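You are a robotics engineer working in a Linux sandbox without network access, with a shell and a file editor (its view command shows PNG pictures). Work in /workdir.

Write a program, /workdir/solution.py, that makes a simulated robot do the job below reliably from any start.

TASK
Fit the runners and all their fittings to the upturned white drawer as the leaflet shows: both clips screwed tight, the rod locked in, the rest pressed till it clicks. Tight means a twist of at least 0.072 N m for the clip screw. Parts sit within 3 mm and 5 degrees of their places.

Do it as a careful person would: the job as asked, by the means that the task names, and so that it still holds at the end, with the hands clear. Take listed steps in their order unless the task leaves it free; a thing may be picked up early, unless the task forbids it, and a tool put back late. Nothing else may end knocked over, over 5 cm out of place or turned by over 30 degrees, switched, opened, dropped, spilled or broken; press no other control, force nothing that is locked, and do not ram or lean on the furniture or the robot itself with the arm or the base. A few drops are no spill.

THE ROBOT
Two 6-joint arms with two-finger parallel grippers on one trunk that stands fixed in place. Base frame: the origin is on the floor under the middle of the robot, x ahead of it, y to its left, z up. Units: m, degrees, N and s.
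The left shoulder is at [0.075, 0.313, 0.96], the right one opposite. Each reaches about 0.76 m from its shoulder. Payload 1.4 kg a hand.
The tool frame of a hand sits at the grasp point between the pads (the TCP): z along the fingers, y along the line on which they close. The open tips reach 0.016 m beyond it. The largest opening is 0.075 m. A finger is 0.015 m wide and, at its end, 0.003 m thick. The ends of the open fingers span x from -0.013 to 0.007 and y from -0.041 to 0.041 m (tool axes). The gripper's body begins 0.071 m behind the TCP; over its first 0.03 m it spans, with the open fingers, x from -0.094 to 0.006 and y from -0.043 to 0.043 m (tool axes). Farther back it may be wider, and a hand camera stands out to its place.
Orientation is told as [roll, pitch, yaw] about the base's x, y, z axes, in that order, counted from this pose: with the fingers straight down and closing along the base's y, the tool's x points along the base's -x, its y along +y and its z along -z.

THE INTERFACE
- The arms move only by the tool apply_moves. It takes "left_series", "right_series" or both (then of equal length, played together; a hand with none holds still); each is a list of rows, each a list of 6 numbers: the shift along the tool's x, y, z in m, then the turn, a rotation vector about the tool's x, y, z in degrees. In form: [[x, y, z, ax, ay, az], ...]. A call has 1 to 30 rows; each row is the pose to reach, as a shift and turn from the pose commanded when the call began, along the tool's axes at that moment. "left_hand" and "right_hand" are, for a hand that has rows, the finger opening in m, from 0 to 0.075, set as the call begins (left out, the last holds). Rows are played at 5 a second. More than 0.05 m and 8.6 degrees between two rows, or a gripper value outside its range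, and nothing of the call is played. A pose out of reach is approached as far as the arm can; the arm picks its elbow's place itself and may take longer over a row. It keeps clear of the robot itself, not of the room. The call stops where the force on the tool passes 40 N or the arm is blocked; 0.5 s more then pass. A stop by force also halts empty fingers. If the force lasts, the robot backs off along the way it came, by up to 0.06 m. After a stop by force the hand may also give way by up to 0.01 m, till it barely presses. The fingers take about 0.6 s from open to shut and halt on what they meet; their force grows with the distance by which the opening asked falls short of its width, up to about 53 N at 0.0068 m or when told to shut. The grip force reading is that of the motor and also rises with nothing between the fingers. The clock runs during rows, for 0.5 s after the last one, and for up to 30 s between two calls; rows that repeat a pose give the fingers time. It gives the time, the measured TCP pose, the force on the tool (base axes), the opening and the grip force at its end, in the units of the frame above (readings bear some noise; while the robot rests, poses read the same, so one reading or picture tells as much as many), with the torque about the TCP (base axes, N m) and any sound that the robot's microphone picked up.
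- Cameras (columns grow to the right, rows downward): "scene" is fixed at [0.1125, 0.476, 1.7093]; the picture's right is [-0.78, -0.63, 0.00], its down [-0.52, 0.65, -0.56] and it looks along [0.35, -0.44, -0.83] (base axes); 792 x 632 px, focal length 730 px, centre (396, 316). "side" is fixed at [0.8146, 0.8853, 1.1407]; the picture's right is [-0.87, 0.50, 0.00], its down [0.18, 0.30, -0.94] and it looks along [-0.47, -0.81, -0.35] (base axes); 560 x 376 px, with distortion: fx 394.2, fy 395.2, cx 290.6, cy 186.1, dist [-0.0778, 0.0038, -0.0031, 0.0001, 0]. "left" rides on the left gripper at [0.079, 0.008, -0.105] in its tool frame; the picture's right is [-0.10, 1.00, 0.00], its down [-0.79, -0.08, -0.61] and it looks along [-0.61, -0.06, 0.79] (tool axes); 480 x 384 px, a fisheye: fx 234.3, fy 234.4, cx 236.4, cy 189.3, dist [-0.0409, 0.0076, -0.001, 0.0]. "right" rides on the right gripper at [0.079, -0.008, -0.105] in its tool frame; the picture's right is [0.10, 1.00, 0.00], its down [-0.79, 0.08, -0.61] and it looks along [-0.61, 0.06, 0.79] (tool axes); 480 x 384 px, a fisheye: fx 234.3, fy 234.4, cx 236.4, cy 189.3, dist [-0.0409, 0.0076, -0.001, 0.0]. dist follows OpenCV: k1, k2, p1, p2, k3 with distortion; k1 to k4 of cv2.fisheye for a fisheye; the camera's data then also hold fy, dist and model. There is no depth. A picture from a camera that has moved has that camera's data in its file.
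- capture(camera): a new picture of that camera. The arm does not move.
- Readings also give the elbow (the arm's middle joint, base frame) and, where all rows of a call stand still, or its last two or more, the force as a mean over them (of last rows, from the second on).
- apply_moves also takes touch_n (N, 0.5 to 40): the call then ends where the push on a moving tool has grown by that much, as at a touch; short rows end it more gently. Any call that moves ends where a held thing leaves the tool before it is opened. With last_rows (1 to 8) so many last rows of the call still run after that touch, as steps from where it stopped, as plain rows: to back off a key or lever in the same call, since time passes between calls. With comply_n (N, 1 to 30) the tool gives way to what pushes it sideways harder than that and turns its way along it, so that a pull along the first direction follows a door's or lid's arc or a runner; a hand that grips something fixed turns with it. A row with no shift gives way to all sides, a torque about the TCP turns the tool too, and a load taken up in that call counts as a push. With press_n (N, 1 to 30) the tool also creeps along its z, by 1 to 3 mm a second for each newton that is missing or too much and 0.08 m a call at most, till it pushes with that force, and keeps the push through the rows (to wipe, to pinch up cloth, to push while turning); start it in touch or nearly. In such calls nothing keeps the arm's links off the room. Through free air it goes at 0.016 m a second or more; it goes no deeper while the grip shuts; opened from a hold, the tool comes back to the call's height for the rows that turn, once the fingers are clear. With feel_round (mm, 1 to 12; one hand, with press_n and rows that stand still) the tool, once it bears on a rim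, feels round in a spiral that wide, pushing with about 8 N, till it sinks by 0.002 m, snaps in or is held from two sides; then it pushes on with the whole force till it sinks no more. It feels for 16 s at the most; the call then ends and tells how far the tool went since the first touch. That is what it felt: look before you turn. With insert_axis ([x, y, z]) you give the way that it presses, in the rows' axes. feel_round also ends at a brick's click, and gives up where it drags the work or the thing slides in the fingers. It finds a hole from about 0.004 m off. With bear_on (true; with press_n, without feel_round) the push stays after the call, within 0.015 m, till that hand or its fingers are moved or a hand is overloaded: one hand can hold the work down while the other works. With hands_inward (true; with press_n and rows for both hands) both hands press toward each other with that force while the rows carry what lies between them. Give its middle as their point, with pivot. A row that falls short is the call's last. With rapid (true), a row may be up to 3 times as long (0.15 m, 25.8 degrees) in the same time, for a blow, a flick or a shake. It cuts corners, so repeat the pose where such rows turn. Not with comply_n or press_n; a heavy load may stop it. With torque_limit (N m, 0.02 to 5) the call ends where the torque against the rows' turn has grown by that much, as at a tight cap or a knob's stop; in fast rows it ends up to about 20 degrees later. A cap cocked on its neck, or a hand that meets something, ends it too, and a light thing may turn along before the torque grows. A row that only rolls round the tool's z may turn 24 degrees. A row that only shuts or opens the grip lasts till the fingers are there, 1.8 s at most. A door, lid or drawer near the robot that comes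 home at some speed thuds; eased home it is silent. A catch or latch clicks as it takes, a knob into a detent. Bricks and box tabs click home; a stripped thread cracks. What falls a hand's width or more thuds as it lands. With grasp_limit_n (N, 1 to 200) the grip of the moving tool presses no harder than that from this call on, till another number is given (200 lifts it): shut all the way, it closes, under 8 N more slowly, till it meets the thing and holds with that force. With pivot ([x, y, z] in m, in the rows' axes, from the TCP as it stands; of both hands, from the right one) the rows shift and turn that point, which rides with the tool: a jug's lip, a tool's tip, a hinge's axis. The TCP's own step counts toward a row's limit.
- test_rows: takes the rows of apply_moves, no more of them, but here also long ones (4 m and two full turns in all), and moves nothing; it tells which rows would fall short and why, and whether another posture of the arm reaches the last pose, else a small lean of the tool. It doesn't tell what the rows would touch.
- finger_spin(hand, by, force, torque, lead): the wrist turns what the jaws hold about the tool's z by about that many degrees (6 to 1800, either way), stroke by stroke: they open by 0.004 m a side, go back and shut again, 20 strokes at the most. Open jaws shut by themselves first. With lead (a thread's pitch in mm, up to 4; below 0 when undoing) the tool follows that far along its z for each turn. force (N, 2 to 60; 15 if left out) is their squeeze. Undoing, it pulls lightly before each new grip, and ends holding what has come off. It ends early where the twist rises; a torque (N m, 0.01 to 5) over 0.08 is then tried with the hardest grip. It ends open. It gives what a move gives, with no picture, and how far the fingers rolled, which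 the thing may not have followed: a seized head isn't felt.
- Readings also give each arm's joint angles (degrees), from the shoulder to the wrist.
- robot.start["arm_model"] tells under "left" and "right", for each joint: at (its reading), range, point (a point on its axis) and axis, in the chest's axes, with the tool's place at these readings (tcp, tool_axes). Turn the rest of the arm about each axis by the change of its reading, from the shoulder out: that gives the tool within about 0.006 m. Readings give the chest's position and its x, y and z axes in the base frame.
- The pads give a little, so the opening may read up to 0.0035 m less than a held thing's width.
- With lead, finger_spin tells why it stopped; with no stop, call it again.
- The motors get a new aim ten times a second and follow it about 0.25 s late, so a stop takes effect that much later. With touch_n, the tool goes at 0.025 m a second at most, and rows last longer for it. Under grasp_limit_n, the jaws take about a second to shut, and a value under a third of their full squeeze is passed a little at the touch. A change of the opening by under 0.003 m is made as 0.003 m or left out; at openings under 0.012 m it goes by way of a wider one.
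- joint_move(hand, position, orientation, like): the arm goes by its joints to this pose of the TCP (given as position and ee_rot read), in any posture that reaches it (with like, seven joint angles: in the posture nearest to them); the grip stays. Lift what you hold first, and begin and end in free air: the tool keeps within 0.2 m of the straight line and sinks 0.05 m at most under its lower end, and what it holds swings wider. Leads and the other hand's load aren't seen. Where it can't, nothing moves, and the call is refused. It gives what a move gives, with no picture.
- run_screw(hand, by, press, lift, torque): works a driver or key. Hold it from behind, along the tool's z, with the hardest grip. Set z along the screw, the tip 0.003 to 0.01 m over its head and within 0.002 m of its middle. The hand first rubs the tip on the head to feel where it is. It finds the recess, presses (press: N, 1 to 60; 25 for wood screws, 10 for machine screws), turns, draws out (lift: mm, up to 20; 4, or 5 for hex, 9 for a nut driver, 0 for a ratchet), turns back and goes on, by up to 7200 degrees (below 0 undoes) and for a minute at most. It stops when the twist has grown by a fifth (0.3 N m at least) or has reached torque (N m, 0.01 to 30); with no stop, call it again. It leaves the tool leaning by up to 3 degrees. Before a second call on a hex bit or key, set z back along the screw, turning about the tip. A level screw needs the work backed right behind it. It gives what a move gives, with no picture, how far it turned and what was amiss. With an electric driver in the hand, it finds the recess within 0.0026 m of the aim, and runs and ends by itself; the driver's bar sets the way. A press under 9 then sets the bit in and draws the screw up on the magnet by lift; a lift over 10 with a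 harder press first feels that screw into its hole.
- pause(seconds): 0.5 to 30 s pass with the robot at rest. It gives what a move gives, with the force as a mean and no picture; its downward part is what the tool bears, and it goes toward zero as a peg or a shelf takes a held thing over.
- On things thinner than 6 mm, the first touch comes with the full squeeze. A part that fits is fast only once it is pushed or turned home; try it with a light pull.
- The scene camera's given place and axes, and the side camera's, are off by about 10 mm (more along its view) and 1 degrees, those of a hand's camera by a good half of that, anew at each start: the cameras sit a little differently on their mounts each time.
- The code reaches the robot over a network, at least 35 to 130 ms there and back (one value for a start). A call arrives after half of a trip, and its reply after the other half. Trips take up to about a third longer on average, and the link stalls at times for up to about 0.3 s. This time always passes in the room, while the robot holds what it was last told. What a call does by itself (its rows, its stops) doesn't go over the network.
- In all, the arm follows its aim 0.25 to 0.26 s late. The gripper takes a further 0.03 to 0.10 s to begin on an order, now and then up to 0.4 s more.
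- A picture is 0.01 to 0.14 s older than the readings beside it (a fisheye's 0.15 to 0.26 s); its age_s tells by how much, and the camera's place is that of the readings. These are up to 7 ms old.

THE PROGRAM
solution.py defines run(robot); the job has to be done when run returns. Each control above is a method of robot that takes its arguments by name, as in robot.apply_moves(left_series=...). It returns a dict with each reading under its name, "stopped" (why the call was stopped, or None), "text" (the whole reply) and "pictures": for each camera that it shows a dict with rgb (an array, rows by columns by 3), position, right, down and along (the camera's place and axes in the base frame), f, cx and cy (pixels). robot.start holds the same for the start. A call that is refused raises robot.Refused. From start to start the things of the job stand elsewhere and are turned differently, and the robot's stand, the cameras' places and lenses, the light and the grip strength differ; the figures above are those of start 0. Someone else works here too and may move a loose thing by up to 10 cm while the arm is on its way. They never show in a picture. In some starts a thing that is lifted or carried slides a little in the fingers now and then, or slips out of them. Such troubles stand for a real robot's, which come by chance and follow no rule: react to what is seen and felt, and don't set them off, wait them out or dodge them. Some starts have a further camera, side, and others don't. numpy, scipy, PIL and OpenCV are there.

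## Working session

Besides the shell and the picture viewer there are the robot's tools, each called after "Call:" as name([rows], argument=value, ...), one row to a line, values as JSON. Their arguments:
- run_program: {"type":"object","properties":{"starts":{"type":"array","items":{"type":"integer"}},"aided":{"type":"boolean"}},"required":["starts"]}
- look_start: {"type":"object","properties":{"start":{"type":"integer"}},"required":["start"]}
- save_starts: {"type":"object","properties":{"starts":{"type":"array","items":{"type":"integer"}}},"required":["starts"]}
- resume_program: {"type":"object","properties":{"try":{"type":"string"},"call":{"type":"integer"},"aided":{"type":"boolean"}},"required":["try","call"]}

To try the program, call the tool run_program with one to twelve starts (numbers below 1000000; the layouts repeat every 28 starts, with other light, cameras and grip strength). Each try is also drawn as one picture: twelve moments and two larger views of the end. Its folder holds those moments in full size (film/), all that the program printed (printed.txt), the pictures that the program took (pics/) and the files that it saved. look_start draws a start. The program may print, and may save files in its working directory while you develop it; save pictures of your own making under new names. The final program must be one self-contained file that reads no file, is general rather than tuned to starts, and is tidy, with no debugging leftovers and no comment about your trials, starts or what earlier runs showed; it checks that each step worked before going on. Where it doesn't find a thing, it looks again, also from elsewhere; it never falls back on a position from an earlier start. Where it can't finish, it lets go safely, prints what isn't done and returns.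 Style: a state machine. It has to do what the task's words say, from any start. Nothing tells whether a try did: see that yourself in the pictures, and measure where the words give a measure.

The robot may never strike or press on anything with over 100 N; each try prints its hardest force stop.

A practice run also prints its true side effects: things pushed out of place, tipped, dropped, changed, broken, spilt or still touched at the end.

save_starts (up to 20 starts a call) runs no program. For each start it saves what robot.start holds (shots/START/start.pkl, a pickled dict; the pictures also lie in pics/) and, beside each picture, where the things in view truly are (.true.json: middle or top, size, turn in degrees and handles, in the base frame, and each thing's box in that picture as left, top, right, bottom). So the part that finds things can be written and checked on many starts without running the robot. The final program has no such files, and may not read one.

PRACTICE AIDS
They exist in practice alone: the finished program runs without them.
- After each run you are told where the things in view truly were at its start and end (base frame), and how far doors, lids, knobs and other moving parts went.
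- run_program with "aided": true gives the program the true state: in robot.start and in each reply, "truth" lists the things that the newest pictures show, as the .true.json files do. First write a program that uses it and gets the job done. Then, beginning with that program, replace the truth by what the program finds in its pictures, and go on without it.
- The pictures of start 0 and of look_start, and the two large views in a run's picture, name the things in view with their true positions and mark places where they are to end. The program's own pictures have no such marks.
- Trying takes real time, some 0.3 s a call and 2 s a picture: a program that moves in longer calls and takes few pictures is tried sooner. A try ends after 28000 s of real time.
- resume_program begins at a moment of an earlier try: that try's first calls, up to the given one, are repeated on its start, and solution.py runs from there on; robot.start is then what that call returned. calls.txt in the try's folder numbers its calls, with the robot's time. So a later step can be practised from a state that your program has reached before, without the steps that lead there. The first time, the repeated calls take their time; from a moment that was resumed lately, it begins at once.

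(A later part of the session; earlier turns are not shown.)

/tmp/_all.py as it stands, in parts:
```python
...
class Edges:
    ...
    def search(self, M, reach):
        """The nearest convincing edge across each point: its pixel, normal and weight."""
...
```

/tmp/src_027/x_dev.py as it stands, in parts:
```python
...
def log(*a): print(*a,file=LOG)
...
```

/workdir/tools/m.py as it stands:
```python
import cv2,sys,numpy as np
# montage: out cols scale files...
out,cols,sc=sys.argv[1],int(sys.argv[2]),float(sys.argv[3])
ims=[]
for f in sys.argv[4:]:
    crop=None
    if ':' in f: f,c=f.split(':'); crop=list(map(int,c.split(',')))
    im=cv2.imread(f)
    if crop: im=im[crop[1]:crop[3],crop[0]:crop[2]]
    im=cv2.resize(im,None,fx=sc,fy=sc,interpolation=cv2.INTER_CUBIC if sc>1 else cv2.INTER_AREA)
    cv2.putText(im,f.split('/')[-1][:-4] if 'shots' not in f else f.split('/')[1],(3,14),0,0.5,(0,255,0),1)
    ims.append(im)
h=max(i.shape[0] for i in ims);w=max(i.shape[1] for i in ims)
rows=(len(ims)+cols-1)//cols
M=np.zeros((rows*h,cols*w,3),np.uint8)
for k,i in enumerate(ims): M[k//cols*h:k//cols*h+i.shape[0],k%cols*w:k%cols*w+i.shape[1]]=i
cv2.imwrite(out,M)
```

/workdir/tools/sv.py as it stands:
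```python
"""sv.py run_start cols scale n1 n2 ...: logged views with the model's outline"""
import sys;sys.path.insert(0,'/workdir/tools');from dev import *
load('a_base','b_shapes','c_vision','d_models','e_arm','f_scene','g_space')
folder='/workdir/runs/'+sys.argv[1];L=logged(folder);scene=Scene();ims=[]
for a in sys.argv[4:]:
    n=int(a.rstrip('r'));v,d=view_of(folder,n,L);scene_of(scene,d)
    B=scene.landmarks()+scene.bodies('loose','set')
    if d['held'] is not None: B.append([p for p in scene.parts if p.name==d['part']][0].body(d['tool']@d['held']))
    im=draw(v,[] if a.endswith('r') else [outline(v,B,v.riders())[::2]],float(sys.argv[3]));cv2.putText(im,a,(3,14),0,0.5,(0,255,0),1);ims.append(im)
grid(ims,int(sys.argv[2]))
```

```bash
cd /workdir && cat > tools/anch.py <<'EOF'
import sys,re,glob,numpy as np
np.set_printoptions(precision=1,suppress=True,linewidth=200)
for f in sorted(glob.glob('/workdir/runs/%s_start*/log.txt'%sys.argv[1])):
    seq=[];cause='';t0=0;last=''
    for l in open(f):
        m=re.search(r'^ *(\d+) anchor \[(.*?)\]',l)
        if m:
            if not seq: t0=m[1];why=cause;cause='';ctx=last
            seq.append([float(a) for a in m[2].split()]);continue
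        if seq and not l.strip().startswith('#'):
            S=np.array(seq);print(f.split('start')[1][:-8],t0,ctx,why or '-','z',S[:,2],'xy',np.hypot(S[:,0],S[:,1]));seq=[]
        if l.strip().startswith('#'):
            if "'stopped'" in l: cause+='STOP:'+re.search(r"'stopped': '(.{12})",l)[1]+' '
            if 'out of reach' in l: cause+='SHORT '
        elif 'view' not in l: last=l.split()[1] if len(l.split())>1 else ''
EOF
python tools/anch.py 033 | cut -c1-170; grep -h "out of reach" runs/033*/log.txt | cut -c1-260 | head -30
```

```text
345 254 TROUBLE SHORT  z [ 1.1 -0.6  1. ] xy [1.5 0.1 0.3]
345 335 reach - z [-1.2 -1.2  1.6] xy [2.3 0.8 0.8]
345 474 TROUBLE SHORT  z [ 0.6 -1.9 -0.7] xy [1.1 0.4 0.3]
361 382 TROUBLE STOP:stopped in r  z [ 0.  -1.1  0.3] xy [1.4 2.2 1.1]
361 707 TROUBLE SHORT  z [1.7 1.  1.2] xy [1.5 0.7 0.9]
361 975 TROUBLE STOP:stopped in r  z [ 2.4 -0.6 -0.1] xy [2.5 0.1 1.2]
361 1050 reach - z [-6.7 -0.6  1.4] xy [5.7 1.2 0.4]
361 1282 dab - z [-5.1  7.7 -1.  -4. ] xy [5.4 4.1 2.1 0.5]
361 1412 go - z [-2.2 -0.6 -1.8] xy [4.1 4.2 1.9]
369 1409 dab - z [-2.3  4.7 -0.7] xy [1.7 3.9 1. ]
369 1465 pull SHORT  z [ 1.  -1.8 -0.5] xy [1.1 0.6 1.7]
393 131 dab - z [-1.9 -1.8 -2.2] xy [0.7 0.4 2.4]
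393 472 stroke STOP:stopped in r  z [-0.9 -0.3 -0.1] xy [2.3 1.3 0.6]
393 505 go - z [-1.5 -1.6 -0.1] xy [4.4 1.1 1.9]
393 524 go - z [ 1.7 -1.5  2.5] xy [2.  2.8 0.5]
393 814 stroke STOP:stopped in r  z [-2.  -2.1  4.1] xy [1.2 0.6 4.1]
393 1277 reach - z [ 0.6 -4.9  3.4] xy [0.6 1.4 1.6]
393 1404 reach - z [ 1.1  5.5 -4.1] xy [1.  3.9 2. ]
393 1869 dab - z [ 0.3 -6.7  7.4  1.6 -3.4] xy [1.1 2.6 2.7 0.7 2. ]
393 2090 pull SHORT  z [0.4 0.4 1.5] xy [2.9 0.2 1.7]
393 2162 pull SHORT  z [-2.2 -1.2  1.7] xy [3.3 1.1 2.6]
393 2458 dab - z [ 2.3 -1.3  2.1] xy [2.6 1.8 1.6]
393 2475 dab - z [-3.3 -4.6  7.4 -6.9  3.5 -1.6] xy [1.7 3.  2.1 4.4 0.9 1. ]
393 2527 dab - z [ 5.  -5.9  8.3 -3.2 -2. ] xy [6.6 3.9 0.4 2.1 1.2]
393 2630 dab - z [ 2.1 -7.5  7.8 -5.1 -1.1] xy [0.7 2.8 3.1 2.4 1.1]
393 2676 dab - z [ 0.9  1.5 -3.5] xy [1.6 1.4 2.2]
393 2694 dab - z [-4.5 -0.   2.9] xy [5.  0.4 4.6]
393 2760 reach - z [ 0.1  1.1 -0.5] xy [1.4 0.8 1.4]
393 2809 dab - z [-0.6  8.  -2.  -4.2] xy [3.9 5.3 0.5 0.8]
393 2875 dab - z [ 3.8 -1.  -0.5] xy [1.9 1.1 0.7]
395 324 go - z [-1.6  2.5 -2.4] xy [1.8 0.5 4.2]
395 391 reach - z [ 1.6 -7.9 -4.1 17.2 -8.4  0.1 -3.9] xy [1.  6.1 0.7 7.7 3.4 0.9 2.4]
395 567 reach - z [ -5.5  16.9 -14.3   1.7  -4.6] xy [2.4 6.6 6.2 0.3 1.8]
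395 658 reach - z [ 0.2  3.6 -1.4] xy [0.3 0.3 0.5]
395 1080 stroke STOP:stopped in r  z [-0.8 -0.2  0.2] xy [0.4 0.5 0.7]
395 1260 stroke - z [-1.2  3.4  1.1] xy [0.8 0.9 1.1]
395 1353 stroke STOP:stopped in r  z [-1.4  1.7 -1.1] xy [1.5 0.8 1.6]
395 1395 stroke STOP:stopped in r  z [-2.7  3.9 -2.5] xy [1.8 2.3 0.4]
395 1767 reach - z [ 3.4 -5.5  9.5 -2.8 -7.7  5.4 -5.7] xy [5.2 8.7 6.1 1.4 4.2 3.3 2.7]
395 1889 push STOP:stopped in r  z [-6.7  1.8 -1.3] xy [3.1 2.7 1.7]
395 1956 go - z [-2.3  3.7 -2.8] xy [7.6 3.3 2.5]
395 2044 go - z [ -3.1   7.5   1.9 -10.1   4.6  -0. ] xy [4.6 5.4 2.1 7.4 4.4 0.8]
395 2142 dab - z [-0.9 -0.4 -0.1] xy [0.2 1.2 0.3]
395 2293 go - z [-3.3  1.7  0.4] xy [4.3 0.6 0.6]
395 2354 dab - z [ 1.7 -0.4 -0.1] xy [2.9 0.5 0.7]
395 2610 dab - z [ 2.8  1.5 -6.5] xy [1.6 1.3 2.2]
395 2660 dab - z [ 3.2 -2.8 -6.9  7.7 -3.4  7.6 -9.9 -2.5] xy [1.9 1.6 4.8 2.2 1.9 4.8 5.3 0.9]
395 2680 TROUBLE - z [  6.    7.2  -3.7 -19.4   6.    4.7] xy [1.  0.4 2.2 2.1 1.  1.1]
395 2896 reach - z [2.9 3.2 2.8] xy [2.2 3.4 1.6]
405 63 go - z [-4.7  6.7 -3.3 -4.3] xy [3.  3.3 1.3 1.1]
405 98 go - z [-4.2  1.4  7.9 -4.1  4.7] xy [1.3 2.  2.3 1.6 3.5]
405 157 dab - z [-1.8 -2.  -0.2] xy [1.8 1.7 0.4]
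405 518 push STOP:stopped in r  z [-4.  -1.6  0.7] xy [3.5 0.7 3. ]
405 650 go - z [-5.2  4.  -5.6] xy [3.5 3.7 3.8]
405 735 go - z [ -2.6   8.9   6.6 -11.6   5.3   7.1 -11.8  10.7] xy [0.5 1.9 5.2 4.5 1.1 2.4 3.3 4.4]
405 758 TROUBLE - z [-7.1  3.9 -0.4] xy [3.1 1.4 2.1]
405 909 go - z [  7.4 -13.2  -0.7  10.4 -11.8   5.1  10.3  -6.6] xy [5.3 6.8 3.7 3.5 4.5 2.4 5.6 3.3]
405 931 TROUBLE - z [-2.   0.1  5.3] xy [0.6 1.7 2.9]
405 1162 go - z [ -2.1 -11.    5.5  11.6   3.8  -2.4] xy [1.7 3.3 1.6 2.2 3.7 3. ]
405 1240 go - z [ 6.1  0.8 -6.   0.9  1.1] xy [2.9 1.7 4.4 2.2 1.1]
405 1328 reach - z [ 1.8 -8.3  3.2  4.6] xy [3.8 3.8 2.1 4.4]
405 1980 dab - z [-0.9 -2.1 -0.1] xy [1.6 0.9 0.2]
405 2087 reach - z [-2.   1.2  5.7] xy [0.5 1.4 2.8]
405 2351 dab - z [2.6 1.2 3.6] xy [3.6 2.  1.4]
405 2493 reach - z [18.  17.6 16.  15.2 15.  13.7 13.2 12.2] xy [12.   4.4  5.8  4.9  3.7  5.   4.6  4.6]
405 2517 TROUBLE - z [-14.7 -13.8 -13.4 -13.5 -11.6 -10.1  -9.9  -9.7] xy [1.4 1.1 0.9 1.6 1.7 6.6 7.5 6.9]
405 2537 TROUBLE - z [-1.6 -1.  -1.4] xy [3.3 1.3 1.5]
405 2617 reach - z [-25.9   1.4   2. ] xy [13.1  4.3  2.5]
405 2714 dab - z [  5.3  -8.6   5.   12.4 -14.4   6.4   4.8] xy [2.5 5.1 4.7 6.7 7.9 2.8 0.5]
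405 2945 reach - z [ 2.2  1.5 -0.2] xy [1.7 0.4 1.3]
406 362 TROUBLE SHORT SHORT SHORT SHORT SHORT SHORT SHORT SHORT SHORT SHORT SHORT SHORT SHORT SHORT SHORT SHORT SHORT SHORT SHORT SHORT SHORT SHORT SHORT SHORT SHORT SHOR
406 393 TROUBLE SHORT SHORT SHORT SHORT SHORT SHORT SHORT SHORT SHORT SHORT SHORT SHORT SHORT SHORT SHORT SHORT SHORT SHORT SHORT SHORT SHORT SHORT SHORT  z [-5.] xy [4.1
406 405 TROUBLE SHORT SHORT SHORT SHORT SHORT SHORT SHORT  z [-0.9 -1.7] xy [1.2 0.4]
406 417 TROUBLE SHORT SHORT SHORT SHORT SHORT SHORT  z [-0.7  0.4  0. ] xy [1.  0.4 0.1]
406 900 TROUBLE STOP:stopped in r  z [-2.4  0.7  2. ] xy [1.8 0.3 1.1]
406 1140 reach - z [-3.   0.4  0.3] xy [6.7 1.  1.3]
407 197 TROUBLE SHORT  z [ 1.2 -0.3  0. ] xy [2.8 1.  0.8]
407 573 go - z [ 3.3 -1.  -0.7] xy [0.7 0.5 0.8]
407 838 go - z [-3.8  0.9 -2.7] xy [2.  0.4 0.7]
412 194 TROUBLE SHORT  z [-4.4  0.6  1.8] xy [2.2 0.4 0.5]
412 386 TROUBLE STOP:stopped in r  z [-1.7 -0.2  0. ] xy [3.6 1.1 0.9]
412 454 TROUBLE SHORT  z [-1.2  0.3 -1.3] xy [1.3 0.3 0.4]
412 469 TROUBLE SHORT  z [0.2 0.6 0.9] xy [1.6 0.2 1.1]
412 998 go - z [-4.8  0.3  2.6] xy [1.1 0.9 1.2]
412 1020 dab - z [ 3.1 -2.  -0.7] xy [2.3 1.9 1.8]
412 1364 go - z [-1.4  2.3  2. ] xy [1.1 2.6 0.9]
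412 1440 go - z [-1.1 -0.1  1.2] xy [2.1 0.2 0.4]
413 463 stroke STOP:stopped in r  z [-2.2  1.6  0.9] xy [0.9 1.3 0.3]
413 756 stroke STOP:stopped in r  z [-1.1  1.1  0.2] xy [1.5 0.3 0.7]
413 795 stroke STOP:stopped in r  z [-0.1 -1.6  1.1] xy [0.9 1.7 0.3]
413 954 push STOP:stopped in r  z [-8.3  0.2 -0.6] xy [1.2 2.5 0.4]
413 1092 go - z [-4.6  5.3  4.6] xy [1.1 3.1 2.3]
413 1352 dab - z [-4.1 -1.5 -2.2] xy [4.7 1.2 0.9]
413 1720 go - z [-3.1 -2.6  1.4] xy [1.3 2.1 1.5]
413 2041 reach - z [ 8.8 -1.3  1. ] xy [5.8 1.5 3.1]
413 3062 dab - z [  6.  -10.6  13.   -5.5  -9.2   2.6  -3.4] xy [2.6 2.8 3.9 1.6 3.5 0.7 0.9]
413 3103 dab - z [-0.2  3.   5.8] xy [0.4 0.2 2.4]
413 3267 pull STOP:stopped in r  z [-2.4  1.  -1. ] xy [2.7 1.3 2.2]
413 3329 go - z [-4.7 -1.8 -1.2] xy [5.1 1.2 1.1]
   #116 t=246 apply_moves {'left hand out of reach, approached as far as the arm can': "row 10 (row 10: the arm would meet the robot's body; short by 0.01 m and 2.0 degrees)"}
   #222 t=466 apply_moves {'right hand out of reach, approached as far as the arm can': "row 16 (row 16: the arm would meet the robot's body; short by 0.007 m and 0.0 degrees)"}
   #329 t=700 apply_moves {'right hand out of reach, approached as far as the arm can': "row 3 (row 3: the arm would meet the robot's body; short by 0.007 m and 0.0 degrees)"}
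   #684 t=1458 apply_moves {'right hand out of reach, approached as far as the arm can': "row 1 (row 1: the arm would meet the robot's body; short by 0.003 m and 0.0 degrees)"}
   #988 t=2083 apply_moves {'right hand out of reach, approached as far as the arm can': "row 1 (row 1: the arm would meet the robot's body; short by 0.005 m and 0.0 degrees)"}
   #1035 t=2155 apply_moves {'right hand out of reach, approached as far as the arm can': "row 1 (row 1: the arm would meet the robot's body; short by 0.003 m and 0.0 degrees)"}
   #143 t=309 apply_moves {'left hand out of reach, approached as far as the arm can': "row 1 (row 1: the arm would meet the robot's body; short by 0.013 m and 0.0 degrees)"}
   #145 t=313 apply_moves {'left hand out of reach, approached as far as the arm can': "row 9 (row 9: the arm would meet the robot's body; short by 0.012 m and 4.0 degrees)"}
   #146 t=314 apply_moves {'left hand out of reach, approached as far as the arm can': "row 1 (row 1: the arm would meet the robot's body; short by 0.02 m and 5.0 degrees)"}
   #147 t=315 apply_moves {'left hand out of reach, approached as far as the arm can': "row 1 (row 1: the arm would meet the robot's body; short by 0.021 m and 5.0 degrees)"}
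   #148 t=315 apply_moves {'left hand out of reach, approached as far as the arm can': "row 1 (row 1: the arm would meet the robot's body; short by 0.02 m and 5.0 degrees)"}
   #149 t=316 apply_moves {'left hand out of reach, approached as far as the arm can': "row 1 (row 1: the arm would meet the robot's body; short by 0.021 m and 5.0 degrees)"}
   #150 t=317 apply_moves {'left hand out of reach, approached as far as the arm can': "row 1 (row 1: the arm would meet the robot's body; short by 0.019 m and 5.0 degrees)"}
   #151 t=318 apply_moves {'left hand out of reach, approached as far as the arm can': "row 1 (row 1: the arm would meet the robot's body; short by 0.019 m and 4.0 degrees)"}
   #152 t=319 apply_moves {'left hand out of reach, approached as far as the arm can': "row 1 (row 1: the arm would meet the robot's body; short by 0.019 m and 4.0 degrees)"}
   #153 t=320 apply_moves {'left hand out of reach, approached as far as the arm can': "row 1 (row 1: the arm would meet the robot's body; short by 0.02 m and 4.0 degrees)"}
   #155 t=322 apply_moves {'left hand out of reach, approached as far as the arm can': "row 1 (row 1: the arm would meet the robot's body; short by 0.004 m and 2.0 degrees)"}
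   #156 t=322 apply_moves {'left hand out of reach, approached as far as the arm can': "row 1 (row 1: the arm would meet the robot's body; short by 0.029 m and 3.0 degrees)"}
   #157 t=323 apply_moves {'left hand out of reach, approached as far as the arm can': "row 1 (row 1: the arm would meet the robot's body; short by 0.029 m and 3.0 degrees)"}
   #158 t=324 apply_moves {'left hand out of reach, approached as far as the arm can': "row 1 (row 1: the arm would meet the robot's body; short by 0.029 m and 3.0 degrees)"}
   #159 t=325 apply_moves {'left hand out of reach, approached as far as the arm can': "row 1 (row 1: the arm would meet the robot's body; short by 0.029 m and 3.0 degrees)"}
   #160 t=326 apply_moves {'left hand out of reach, approached as far as the arm can': "row 1 (row 1: the arm would meet the robot's body; short by 0.031 m and 3.0 degrees)"}
   #161 t=327 apply_moves {'left hand out of reach, approached as far as the arm can': "row 1 (row 1: the arm would meet the robot's body; short by 0.03 m and 3.0 degrees)"}
   #162 t=328 apply_moves {'left hand out of reach, approached as far as the arm can': "row 1 (row 1: the arm would meet the robot's body; short by 0.028 m and 3.0 degrees)"}
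   #163 t=328 apply_moves {'left hand out of reach, approached as far as the arm can': "row 1 (row 1: the arm would meet the robot's body; short by 0.029 m and 3.0 degrees)"}
   #165 t=331 apply_moves {'left hand out of reach, approached as far as the arm can': "row 5 (row 5: the arm would meet the robot's body; short by 0.007 m and 3.0 degrees)"}
   #166 t=332 apply_moves {'left hand out of reach, approached as far as the arm can': "row 1 (row 1: the arm would meet the robot's body; short by 0.027 m and 4.0 degrees)"}
   #167 t=333 apply_moves {'left hand out of reach, approached as far as the arm can': "row 1 (row 1: the arm would meet the robot's body; short by 0.026 m and 3.0 degrees)"}
   #168 t=334 apply_moves {'left hand out of reach, approached as far as the arm can': "row 1 (row 1: the arm would meet the robot's body; short by 0.027 m and 3.0 degrees)"}
   #169 t=335 apply_moves {'left hand out of reach, approached as far as the arm can': "row 1 (row 1: the arm would meet the robot's body; short by 0.025 m and 3.0 degrees)"}
```

```bash
cd /workdir && export OMP_NUM_THREADS=1; ls runs/033_start405 | head -20; sed -n 1160,1166p runs/033_start405/calls.txt | cut -c1-400; awk '$1>=2458 && $1<=2570' runs/033_start405/log.txt | grep view; python tools/sv.py 033_start405 3 1.0 $(awk '$1>=2460 && $1<=2570' runs/033_start405/log.txt | grep view | awk '{print $3}')
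```

```text
calls.txt
film
film.png
log.txt
pics
printed.txt
solution.py
views.pk
1160 2486.1 s apply_moves
1161 2488.6 s apply_moves
1162 2489.8 s apply_moves
1163 2491.0 s apply_moves
1164 2493.4 s apply_moves
1165 2496.0 s apply_moves
1166 2498.4 s apply_moves
 2458   view 282 #1150 0.69 [0.9 0.3 -0.3 -0.1 -0.1 -0.0]
 2466   view 283 #1153 0.62 [-0.3 -0.3 -0.5 -0.0 -0.0 0.1]
 2547   view 284 #1190 0.92 [0.0 0.0 0.0 0.0 0.0 0.0]
```

View /workdir/v/a.png

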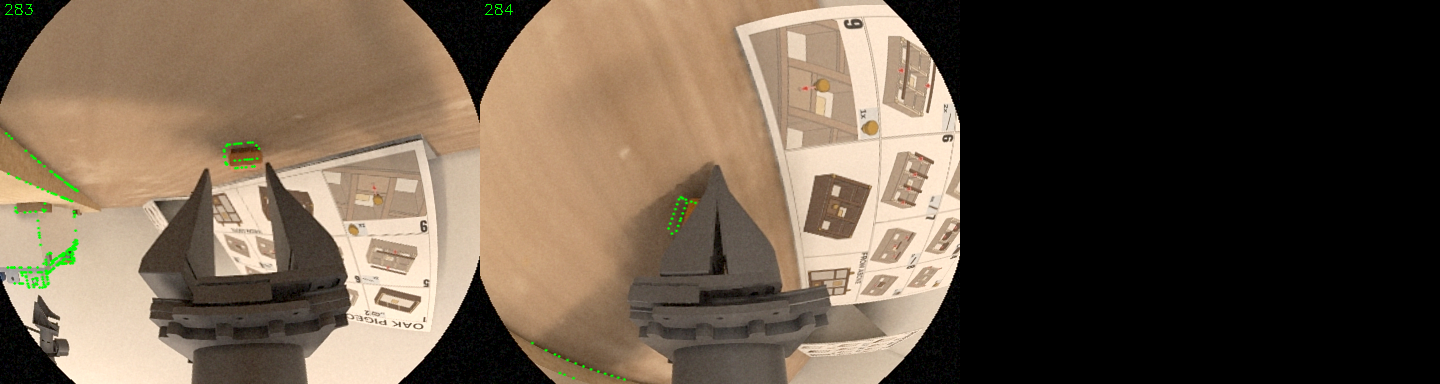

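```bash
cd /workdir && cat src/g_space.py; sed -n 118,222p src/a_base.py
```

```text
# ---------------------------------------------------------------- free space

MARGINS = (0.5, 1.5, 2.5, 4, 6, 9, 13, 18)
HEADROOM = (0.3, 0.7, 1.0, 1.2, 4, 8, 12, 17)
BALLS = (21, 35, 47)
CORNER, CELLS = vec(-0.48, -0.68), (940, 1360)
TRAVEL = 5


def hand_points():
    """Points on a hand's skin in mm, with the finger that carries each and how much extra room it wants."""
    rows = []
    profile = np.array(FINGER)[::-1]
    for z in (TIP / MM, 8, 5, 2, -1, -4, -8, -13, -18, -24, -30, -37, -45, -53, -62, -71):
        near, far, a, b, c, d = (np.interp(z, profile[:, 0], profile[:, k]) for k in range(1, 7))
        zone = int(z < -6) + int(z < -32)
        for s in np.linspace(0, 1, 2 + int((near - far) / (7, 10, 20)[zone])):
            skin = [c + s * (d - c)] + [a + s * (b - a)] * (s in (0, 1))
            rows += [[near + s * (far - near), side * y, z, side, zone] for y in skin for side in (1, -1)]
    rows += [[x, y, z, 0, 2] for x in (-94, -69, -44, -19, 6) for y in (-43, 0, 43) for z in (-71, -86, -101) if y or x in (-94, 6)]
    rows += [[-88, 0, -115, 0, 2], [10, 0, -114, 0, 3], [35, 0, -114, 0, 3], [58, 0, -114, 0, 3]]
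    return np.array(sorted(rows, key=lambda row: row[4]), np.float32)


SKIN = hand_points()
TIP_SKIN = int((SKIN[:, 4] == 0).sum())


def skin_at(R, p, opening, rows=SKIN):
    points = (rows[:, :3] * MM) @ R.transpose(0, 2, 1).astype(np.float32) + p[:, None].astype(np.float32)
    return points + rows[:, 3:4] * (R[:, :, 1] * (np.asarray(opening) / 2).reshape(-1, 1)).astype(np.float32)[:, None]


def paint_heights(heights, bodies):
    for body in bodies:
        for s in body.shape.solids:
            if s.flat:
                continue
            V = apply(body.T, s.V)
            low = np.clip(np.floor((V[:, :2].min(0) - CORNER) / MM), 0, CELLS).astype(int)
            high = np.clip(np.ceil((V[:, :2].max(0) - CORNER) / MM), 0, CELLS).astype(int)
            x, y = (CORNER[k] + (np.arange(low[k], high[k]) + 0.5) * MM for k in (0, 1))
            top, bottom = np.full((len(x), len(y)), 1.0), np.full((len(x), len(y)), -1.0)
            for n, d in zip(s.N @ body.T[:3, :3].T, s.D):
                level = -(d - n @ body.T[:3, 3] + n[0] * x[:, None] + n[1] * y) / (n[2] if abs(n[2]) > 1e-5 else 1e-5)
                top, bottom = (np.minimum(top, level), bottom) if n[2] > -1e-5 else (top, np.maximum(bottom, level))
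            window = heights[low[0]:high[0], low[1]:high[1]]
            np.maximum(window, np.where(top >= bottom, top * 1e4, -1000).astype(np.int16), out=window)
    return heights


def ground_heights(table, feet):
    """The table at this pose, with the leaflets behind the board and the room's sides, in tenths of a mm."""
    u, v = np.meshgrid(*[CORNER[k] / MM + np.arange(CELLS[k], dtype=np.float32) + 0.5 for k in (0, 1)], indexing='ij')
    x, y = (a * u + b * v + c / MM for a, b, _, c in inv(table)[:2])
    heights = np.where(x > -196, 0.0, -100.0)
    behind = x - foot_at(feet, y * MM) / MM + 4
    heights = np.where(behind > 0, np.minimum(1.74 * behind, 270), heights)
    heights[(y > 640) & (x > -196)] = 100
    heights[y < -585] = 600
    return (heights * 10).astype(np.int16)


def disk(radius):
    s = np.arange(-int(radius + 0.5), int(radius + 0.5) + 1)
    return (np.hypot(s[:, None], s) <= radius + 0.5).astype(np.uint8)


class Space:
    """Height maps of what stands on the table, grown by several margins."""

    def __init__(self, scene, without=None):
        self.table = scene.table.T
        self.heights = grown = paint_heights(scene.ground.copy(), scene.landmarks(without) + scene.surroundings(without)[1:])
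        self.fine = np.empty((len(MARGINS), *CELLS), np.int16)
        reached = 0
        for k, (margin, headroom) in enumerate(zip(MARGINS, HEADROOM)):
            grown, reached = cv2.dilate(grown, disk(int(margin + 0.5) - reached)), int(margin + 0.5)
            self.fine[k] = grown + int(10 * headroom)
        small = cv2.dilate(self.heights, np.ones((4, 4), np.uint8), anchor=(0, 0))[::4, ::4]
        self.coarse = np.array([np.max([cv2.dilate(small, disk(s * r / 4)) + int(10 * r * math.sqrt(1 - max(s - 0.2, 0) ** 2))
                                        for s in (0.3, 0.55, 0.8, 1.0)], 0) for r in BALLS])

    @staticmethod
    def cells(points, size=1):
        i, j = (np.clip(((points[..., k] - CORNER[k]) * (1000 / size)).astype(np.int32), 0, CELLS[k] // size - 1) for k in (0, 1))
        return i * (CELLS[1] // size) + j

    def height(self, points, level=None):
        return (self.heights if level is None else self.fine[level]).ravel()[self.cells(np.asarray(points))] * 1e-4

    def levels(self, points, zones, most):
        """For each set of points, how many of the margins it keeps: 0 means that it strikes something."""
        cells, z = self.cells(points) + zones * self.heights.size, points[..., 2] * 1e4
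        kept, alive = np.zeros(len(points), int), np.arange(len(points))
        for level in range(most):
            at = np.minimum(cells[alive] + level * self.heights.size, cells[alive] % self.heights.size + self.fine[1:].size)
            alive = alive[(z[alive] > self.fine.ravel()[at]).all(1)]
            kept[alive] += 1
        return kept

    def clearance(self, hand, R, p, q, opening, most=4, spare=0.0):
        """The number of margins that the hand keeps at each of these poses."""
        opening = np.broadcast_to(opening, len(p))
        centres, sizes = balls_at(hand, R, p, q), np.array([0, 1, 1, 2, 2, 2])
        over = centres[..., 2] - self.coarse.ravel()[self.cells(centres, 4) + sizes * self.coarse[0].size] * 1e-4
        kept = np.where(over.min(1) > spare, most, 0)
        for rows in (SKIN[:TIP_SKIN], SKIN[TIP_SKIN:]):
            alive = np.flatnonzero(kept)
            for i in np.array_split(alive, 1 + len(alive) // 2000):
                kept[i] = np.minimum(kept[i], self.levels(skin_at(R[i], p[i], opening[i], rows), rows[:, 4].astype(np.int32), most))
        return kept

    def sight(self, eyes, point):
        """Whether the point can be seen from each of these places."""
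        s = np.r_[np.arange(0.004, 0.04, 0.004), np.arange(0.04, 0.2, 0.01)]
        ways = (eyes - point) / np.linalg.norm(eyes - point, axis=1, keepdims=True)
        line = point + ways[:, None] * s[:, None]
        return (line[..., 2] > self.height(line)).all(1)


def stack(poses):
    poses = np.asarray(poses)
    return poses[:, :3, :3], poses[:, :3, 3]


def route(arm, space, goal, load=None):
    """Joint angles to pass on the way to the joint angles goal, clear of everything; load is points in the tool frame."""
    hand, start, opening = arm.hand, arm.q, max(arm.opening, arm.width)

    def raised(q, height, back):
        T = forward(hand, q)
        inward = unit((shoulder(hand) - T[:3, 3]) * vec(1, 1, 0))
        return np.clip(solve(hand, shifted(T, height * EZ + back * inward)), FLOOR + 0.06, HIGH - 0.06)

    def kept(stops):
        path = np.vstack([np.linspace(a, b, 2 + int(np.abs(b - a).max() / 0.03)) for a, b in zip(stops, stops[1:])])
        R, p = arm.calibration.true_many(path)
        levels = space.clearance(hand, R, p, path, opening, TRAVEL + 1, 0.006)
        if load is not None:
            levels = np.minimum(levels, space.levels(load @ R.transpose(0, 2, 1) + p[:, None], 0, TRAVEL + 1))
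        ends = [np.linalg.norm(p - p[k], axis=1) + 0.15 * np.abs(path - path[k]).max(1) for k in (0, -1)]
        wanted = np.minimum(np.minimum(levels[0] + ends[0] // 0.02, levels[-1] + ends[1] // 0.02), TRAVEL + 1)
        room = room_of(hand, path, opening)
        cramped = np.maximum(min(room[0], room[-1], 2.0) - 0.5 - room, 0).sum()
        overboard = 0 if load is None else np.maximum(min(p[0, 0], p[-1, 0], -0.15) - 0.012 - p[:, 0], 0).sum() / 0.05
        floor = np.minimum(np.minimum(p[0, 2] + 0.3 * ends[0], p[-1, 2] + 0.3 * ends[1]) - 0.008, 0.065)
        skimming = np.maximum(floor - p[:, 2], 0).sum() / 0.03
        return float(np.sum(np.maximum(wanted - levels, 0) ** 2 * (1 + 3 * (levels < 2))) + cramped + overboard + skimming)

    plans = [[start, goal]]
    low = [forward(hand, q)[2, 3] - TABLE_HEIGHT for q in (start, goal)]
    for top in (0.06, 0.1, 0.14, 0.18, 0.22, 0.27):
        for back in (0.0, 0.05, -0.06, -0.12):
            lifts = [[raised(q, h, back * (h > 0.03)) for h in sorted({min(top - z, 0.03), top - z}) if h > 0]
                     for q, z in zip((start, goal), low)]
            plans.append([start] + lifts[0] + lifts[1][::-1] + [goal])
    for top in (0.2, 0.27):
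        lifts = [raised(q, max(top - z, 0), 0) for q, z in zip((start, goal), low)]
        plans.append([start, lifts[0], arm.rest, lifts[1], goal])
    backed = [[solve(hand, forward(hand, q) @ pose(None, -0.07 * EZ))] if room_of(hand, raised(q, 0.04, 0)[None], opening)[0] < 1 else []
              for q in (start, goal)]
    if any(backed):
        plans += [[start] + backed[0] + plan[1 + 2 * len(backed[0]):-1 - 2 * len(backed[1])] + backed[1] + [goal] for plan in plans]
    faults = []
    for plan in plans:
        faults.append(kept(plan))
        if faults[-1] == 0:
            break
    return plans[int(np.argmin(faults))][1:], min(faults)


def attitudes(leans, step):
    """Tool orientations: every lean in every direction, with every roll."""
    turns = [turn(EZ, a) @ turn(EY, -lean) @ turn(EZ, roll - a) @ DOWN for lean in leans
             for a in np.arange(0, 360, 360 / max(1, round(360 * math.sin(math.radians(lean)) / step)))
             for roll in np.arange(-180, 180, step)]
    return np.array(turns)


VIEW_ATTITUDES = attitudes((0, 15, 30, 45, 60), 20)
VIEW_RAYS = np.array([[0, -0.15, 1], [0, -0.5, 1], [0.45, -0.25, 1], [-0.45, -0.25, 1], [0, 0.1, 1]])


def viewpoint(arm, space, point, distance, others=(), steep=1.0):
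    """Joint angles from which the hand's camera sees the point well, and from another side than the others did."""
    rays = VIEW_RAYS / np.linalg.norm(VIEW_RAYS, axis=1, keepdims=True)
    spots = np.vstack([apply(arm.mount, rays * distance * s) for s in (1, 1.25, 1.6, 2.1)])
    R = np.repeat(VIEW_ATTITUDES, len(spots), 0)
    p = point - (VIEW_ATTITUDES @ spots.T).transpose(0, 2, 1).reshape(-1, 3)
    q, room = arm.calibration.joints_many(R, p)
    eyes = p + R @ arm.mount[:3, 3]
    far = np.linalg.norm(eyes - point, axis=1)
    ways = (eyes - point) / far[:, None]
    cost = 3 * np.log(far / distance) + steep * 3 * (1 - ways[:, 2]) + 0.5 * np.abs(q - arm.q).max(1) \
        + np.tile([0, 0.2, 0.3, 0.3, 0.3], len(p) // len(rays))
    for eye in others:
        cost += 4 * np.exp(-(np.degrees(np.arccos(np.clip(ways @ unit(eye - point), -1, 1))) / 32) ** 2)
    for shunned in arm.shunned:
        cost += 8 * np.exp(-((q - shunned) ** 2).sum(1) / 0.3)
    tips = p[:, 2] + TIP * R[:, 2, 2] - 0.04 * np.abs(R[:, 2, 1])
    order = np.flatnonzero((room > 4) & (tips > max(point[2] + 0.022, 0.036)))
    order = order[np.argsort(cost[order])][:1500]
    if not len(order):
        return None
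    free = space.clearance(arm.hand, R[order], p[order], q[order], WIDEST, TRAVEL + 3, 0.012) > TRAVEL + 2
    hidden = sum(~space.sight(eyes[order], point + d * EZ) for d in (0.0, 0.006, 0.014))
    eye, spot = (apply(inv(arm.calibration.base), P) for P in (eyes[order], point))
    passing = eye + (spot - eye) * np.clip((eye[:, 2:] - 0.857) / np.maximum(eye[:, 2:] - spot[2], MM), 0, 1)
    hidden = hidden + np.clip((0.195 - passing[:, 0]) / 0.005, 0, 6) * (np.abs(passing[:, 1]) < 0.47)
    total = cost[order] + hidden + 100 * ~free
    return q[order[total.argmin()]] if total.min() < 50 else None
    p1 = shoulder(hand) + 0.02 * Z[:, 0]
    p2 = p1 + UPPER * along(q[1])
    p3 = p2 + FORE * along(q[1] + q[2] - FORE_BEND)
    p4 = p3 + LINK * along(q[1] + q[2] + q[3])
    R4 = Z @ rot_y(q[1] + q[2] + q[3])
    R = R4 @ rot_x(q[4]) @ rot_z(q[5])
    points = np.array([shoulder(hand), p1, p2, p3, p4, p4])
    axes = np.array([EZ, Z[:, 1], Z[:, 1], Z[:, 1], R4[:, 0], R[:, 2]])
    return pose(R, p4 - R @ WRIST), points, axes


def forward(hand, q):
    return chain(hand, q)[0]


def forward_many(hand, q):
    a = np.cumsum(q[:, 1:4], 1) - [0, FORE_BEND, 0]
    out, up = 0.02 + np.sin(a) @ [UPPER, FORE, LINK], np.cos(a) @ [UPPER, FORE, LINK]
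    R = (Rotation.from_euler('ZYX', np.c_[q[:, 0], a[:, 2], q[:, 4]]) * Rotation.from_rotvec(q[:, 5:] * EZ)).as_matrix()
    return R, shoulder(hand) + np.c_[out * np.cos(q[:, 0]), out * np.sin(q[:, 0]), up] - R @ WRIST


def levers(q):
    """How far the hand's weight hangs out from each joint."""
    a = np.cumsum(q[:, 1:4], 1) - [0, FORE_BEND, 0]
    c, s = np.cos(q[:, 4]), np.sin(q[:, 4])
    x, y = 0.014 * np.cos(q[:, 5]), 0.014 * np.sin(q[:, 5])
    out = np.sin(a) * [UPPER, FORE, LINK]
    out[:, 2] += np.cos(a[:, 2]) * x + np.sin(a[:, 2]) * (y * s + 0.0663 * c)
    return np.c_[0 * x, np.cumsum(out[:, ::-1], 1)[:, ::-1], (0.0663 * s - y * c) * np.cos(a[:, 2]), 0 * x]


def balls_at(hand, R, p, q):
    """Centres of the balls that cover the camera, the hand's motor (two) and the wrist (three)."""
    on_hand = np.array([[87, 8.5 * SIGN[hand], -115], [-44, 0, -110], [-44, 0, -140]]) * MM @ R.transpose(0, 2, 1) + p[:, None]
    wrist = p + R @ WRIST
    across = np.cos(q[:, 5:]) * R[:, :, 0] - np.sin(q[:, 5:]) * R[:, :, 1]
    knuckle = wrist - LINK * (np.sin(q[:, 4:5]) * np.cross(R[:, :, 2], across) + np.cos(q[:, 4:5]) * R[:, :, 2])
    return np.concatenate([on_hand, np.stack([wrist, wrist - 0.06 * across, knuckle], 1)], 1)


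def trunk_room(hand, q, opening):
    """How far the arm stays outside the zone that the robot keeps free round its own trunk."""
    R, p = forward_many(hand, q)
    spread = HAND_CORNERS[:, 3:4] * (R[:, :, 1] * opening[:, None] / 2)[:, None]
    P = np.concatenate([balls_at(hand, R, p, q), HAND_CORNERS[:, :3] * MM @ R.transpose(0, 2, 1) + p[:, None] + spread], 1)
    bar = np.stack([P[..., 0] - 0.157, np.abs(P[..., 1]) - 0.43, np.abs(P[..., 2] - 0.824) - 0.031], -1)
    bar = np.linalg.norm(np.maximum(bar, 0), axis=-1) + np.minimum(bar.max(-1), 0)
    column = np.hypot(np.hypot(P[..., 0] - 0.06, np.abs(P[..., 1]) - 0.3), np.maximum(0.85 - P[..., 2], 0)) - 0.055
    return (np.minimum(bar, column) - np.r_[19, 36, 30, 41, 50, 56, HAND_CORNERS[:, 4]] * MM).min(1)


def room_of(hand, q, opening=WIDEST):
    """Degrees to the nearest joint limit, to the stretched elbow or, roughly, to the trunk."""
    room = np.minimum(np.degrees(np.minimum(q - LOW, HIGH - q).min(1)), (np.degrees(q[:, 2] - FORE_BEND) - LEAST_BEND) / 2)
    ahead = np.sin(np.cumsum(q[:, 1:4], 1) - [0, FORE_BEND, 0]) @ [UPPER, FORE, LINK] * np.cos(q[:, 0])
    near = np.flatnonzero((room > -3) & (ahead < 0.3))
    if len(near):
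        room[near] = np.minimum(room[near], trunk_room(hand, q[near], np.broadcast_to(opening, len(q))[near]) / (2.5 * MM))
    return room


def loaded(hand, q, points, force):
    """The commands under which the tool, held at these joint angles, pushes with a force at these points of its own."""
    def along(q):
        R, p = forward_many(hand, q)
        return (p + (R @ points[..., None])[..., 0]) @ force

    return q + np.array([along(q + 1e-4 * e) - along(q - 1e-4 * e) for e in np.eye(6)]).T / 2e-4 / SPRING


def jacobian(hand, q):
    T, points, axes = chain(hand, q)
    return np.vstack([np.cross(axes, T[:3, 3] - points).T, axes.T])


def solve_many(hand, R, p):
    """Elbow-up joint angles for many tool poses; one that is out of reach gets a stretched elbow."""
    w = p + R @ WRIST - shoulder(hand)
    q0 = np.arctan2(w[:, 1], w[:, 0])
    c, s = np.cos(q0)[:, None], np.sin(q0)[:, None]
    radial, side = c * R[:, 0] + s * R[:, 1], c * R[:, 1] - s * R[:, 0]
    q4 = -np.arcsin(np.clip(side[:, 2], -1, 1))
    q5 = np.arctan2(side[:, 0], side[:, 1])
    total = np.arctan2(radial[:, 2], R[:, 2, 2]) % (2 * math.pi)
    r = np.hypot(w[:, 0], w[:, 1]) - 0.02 - LINK * np.sin(total)
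    z = w[:, 2] - LINK * np.cos(total)
    bend = np.arccos(np.clip((r * r + z * z - UPPER ** 2 - FORE ** 2) / (2 * UPPER * FORE), -1, 1))
    q1 = np.arctan2(r, z) - np.arctan2(FORE * np.sin(bend), UPPER + FORE * np.cos(bend))
    return np.stack([q0, q1, bend + FORE_BEND, total - q1 - bend - FORE_BEND, q4, q5], 1)


def solve(hand, T):
    return solve_many(hand, T[None, :3, :3], T[None, :3, 3])[0]


def read_pose(hand, reply):
    return pose(from_rpy(reply[hand + '_ee_rot']), reply[hand + '_position'])


def rows_of(start, poses):
    back = inv(start)
    steps = [back @ T for T in poses]
    return [[float(v) for v in np.r_[S[:3, 3], np.degrees(log3(S[:3, :3]))]] for S in steps]
```

```bash
cd /workdir; ls; ls src tools; wc -l src/*; cat build.sh
```

```text
__pycache__
bak
build.sh
fake
pics
runs
shots
solution.py
src
start0
tools
v
src:
a_base.py
b_shapes.py
c_vision.py
d_models.py
e_arm.py
f_scene.py
g_space.py
h_grasp.py
i_find.py
j_job.py
x_all.py
x_dev.py
x_drag.py
x_e1.py
x_fric.py
x_fric2.py
x_ins.py
x_mode.py
x_park.py
x_probe.py
x_quiet.py
x_run.py
x_simple.py
x_survey.py
x_survey2.py
x_survey3.py

tools:
__pycache__
a.py
anch.py
b.py
ba.py
brief.py
c.py
c2.py
c3.py
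c4.py
crops.py
dev.py
e.py
ed.py
fake.py
fit_grip.py
fit_grip2.py
fit_scene.py
gm.py
jumps.py
lays.py
lg.sh
loose.py
m.py
o1.py
o2.py
pm.py
st.py
sv.py
t1.py
t_all.py
t_board.py
t_crop.py
t_far.py
t_far2.py
t_leaf.py
t_mount.py
t_new.py
t_plan.py
t_rake.py
t_reg.py
t_remedy.py
t_right.py
t_rod.py
t_run.py
t_run2.py
t_sight.py
t_sight2.py
t_spots.py
t_tip.py
t_trunk.py
v_spots.py
vq.py
zv.py
   222 src/a_base.py
   144 src/b_shapes.py
   257 src/c_vision.py
   157 src/d_models.py
   290 src/e_arm.py
   192 src/f_scene.py
   214 src/g_space.py
   464 src/h_grasp.py
   253 src/i_find.py
   851 src/j_job.py
     6 src/x_all.py
    29 src/x_dev.py
    22 src/x_drag.py
    15 src/x_e1.py
    42 src/x_fric.py
    19 src/x_fric2.py
    68 src/x_ins.py
     4 src/x_mode.py
    16 src/x_park.py
    13 src/x_probe.py
     1 src/x_quiet.py
    67 src/x_run.py
    31 src/x_simple.py
    27 src/x_survey.py
    12 src/x_survey2.py
    18 src/x_survey3.py
  3434 total
#!/bin/sh
# usage: build.sh module...   (core modules are always included)
cd /workdir/src && cat a_base.py b_shapes.py c_vision.py d_models.py e_arm.py f_scene.py g_space.py $(for m in "$@"; do echo $m.py; done) > ../solution.py && python -m py_compile ../solution.py
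```

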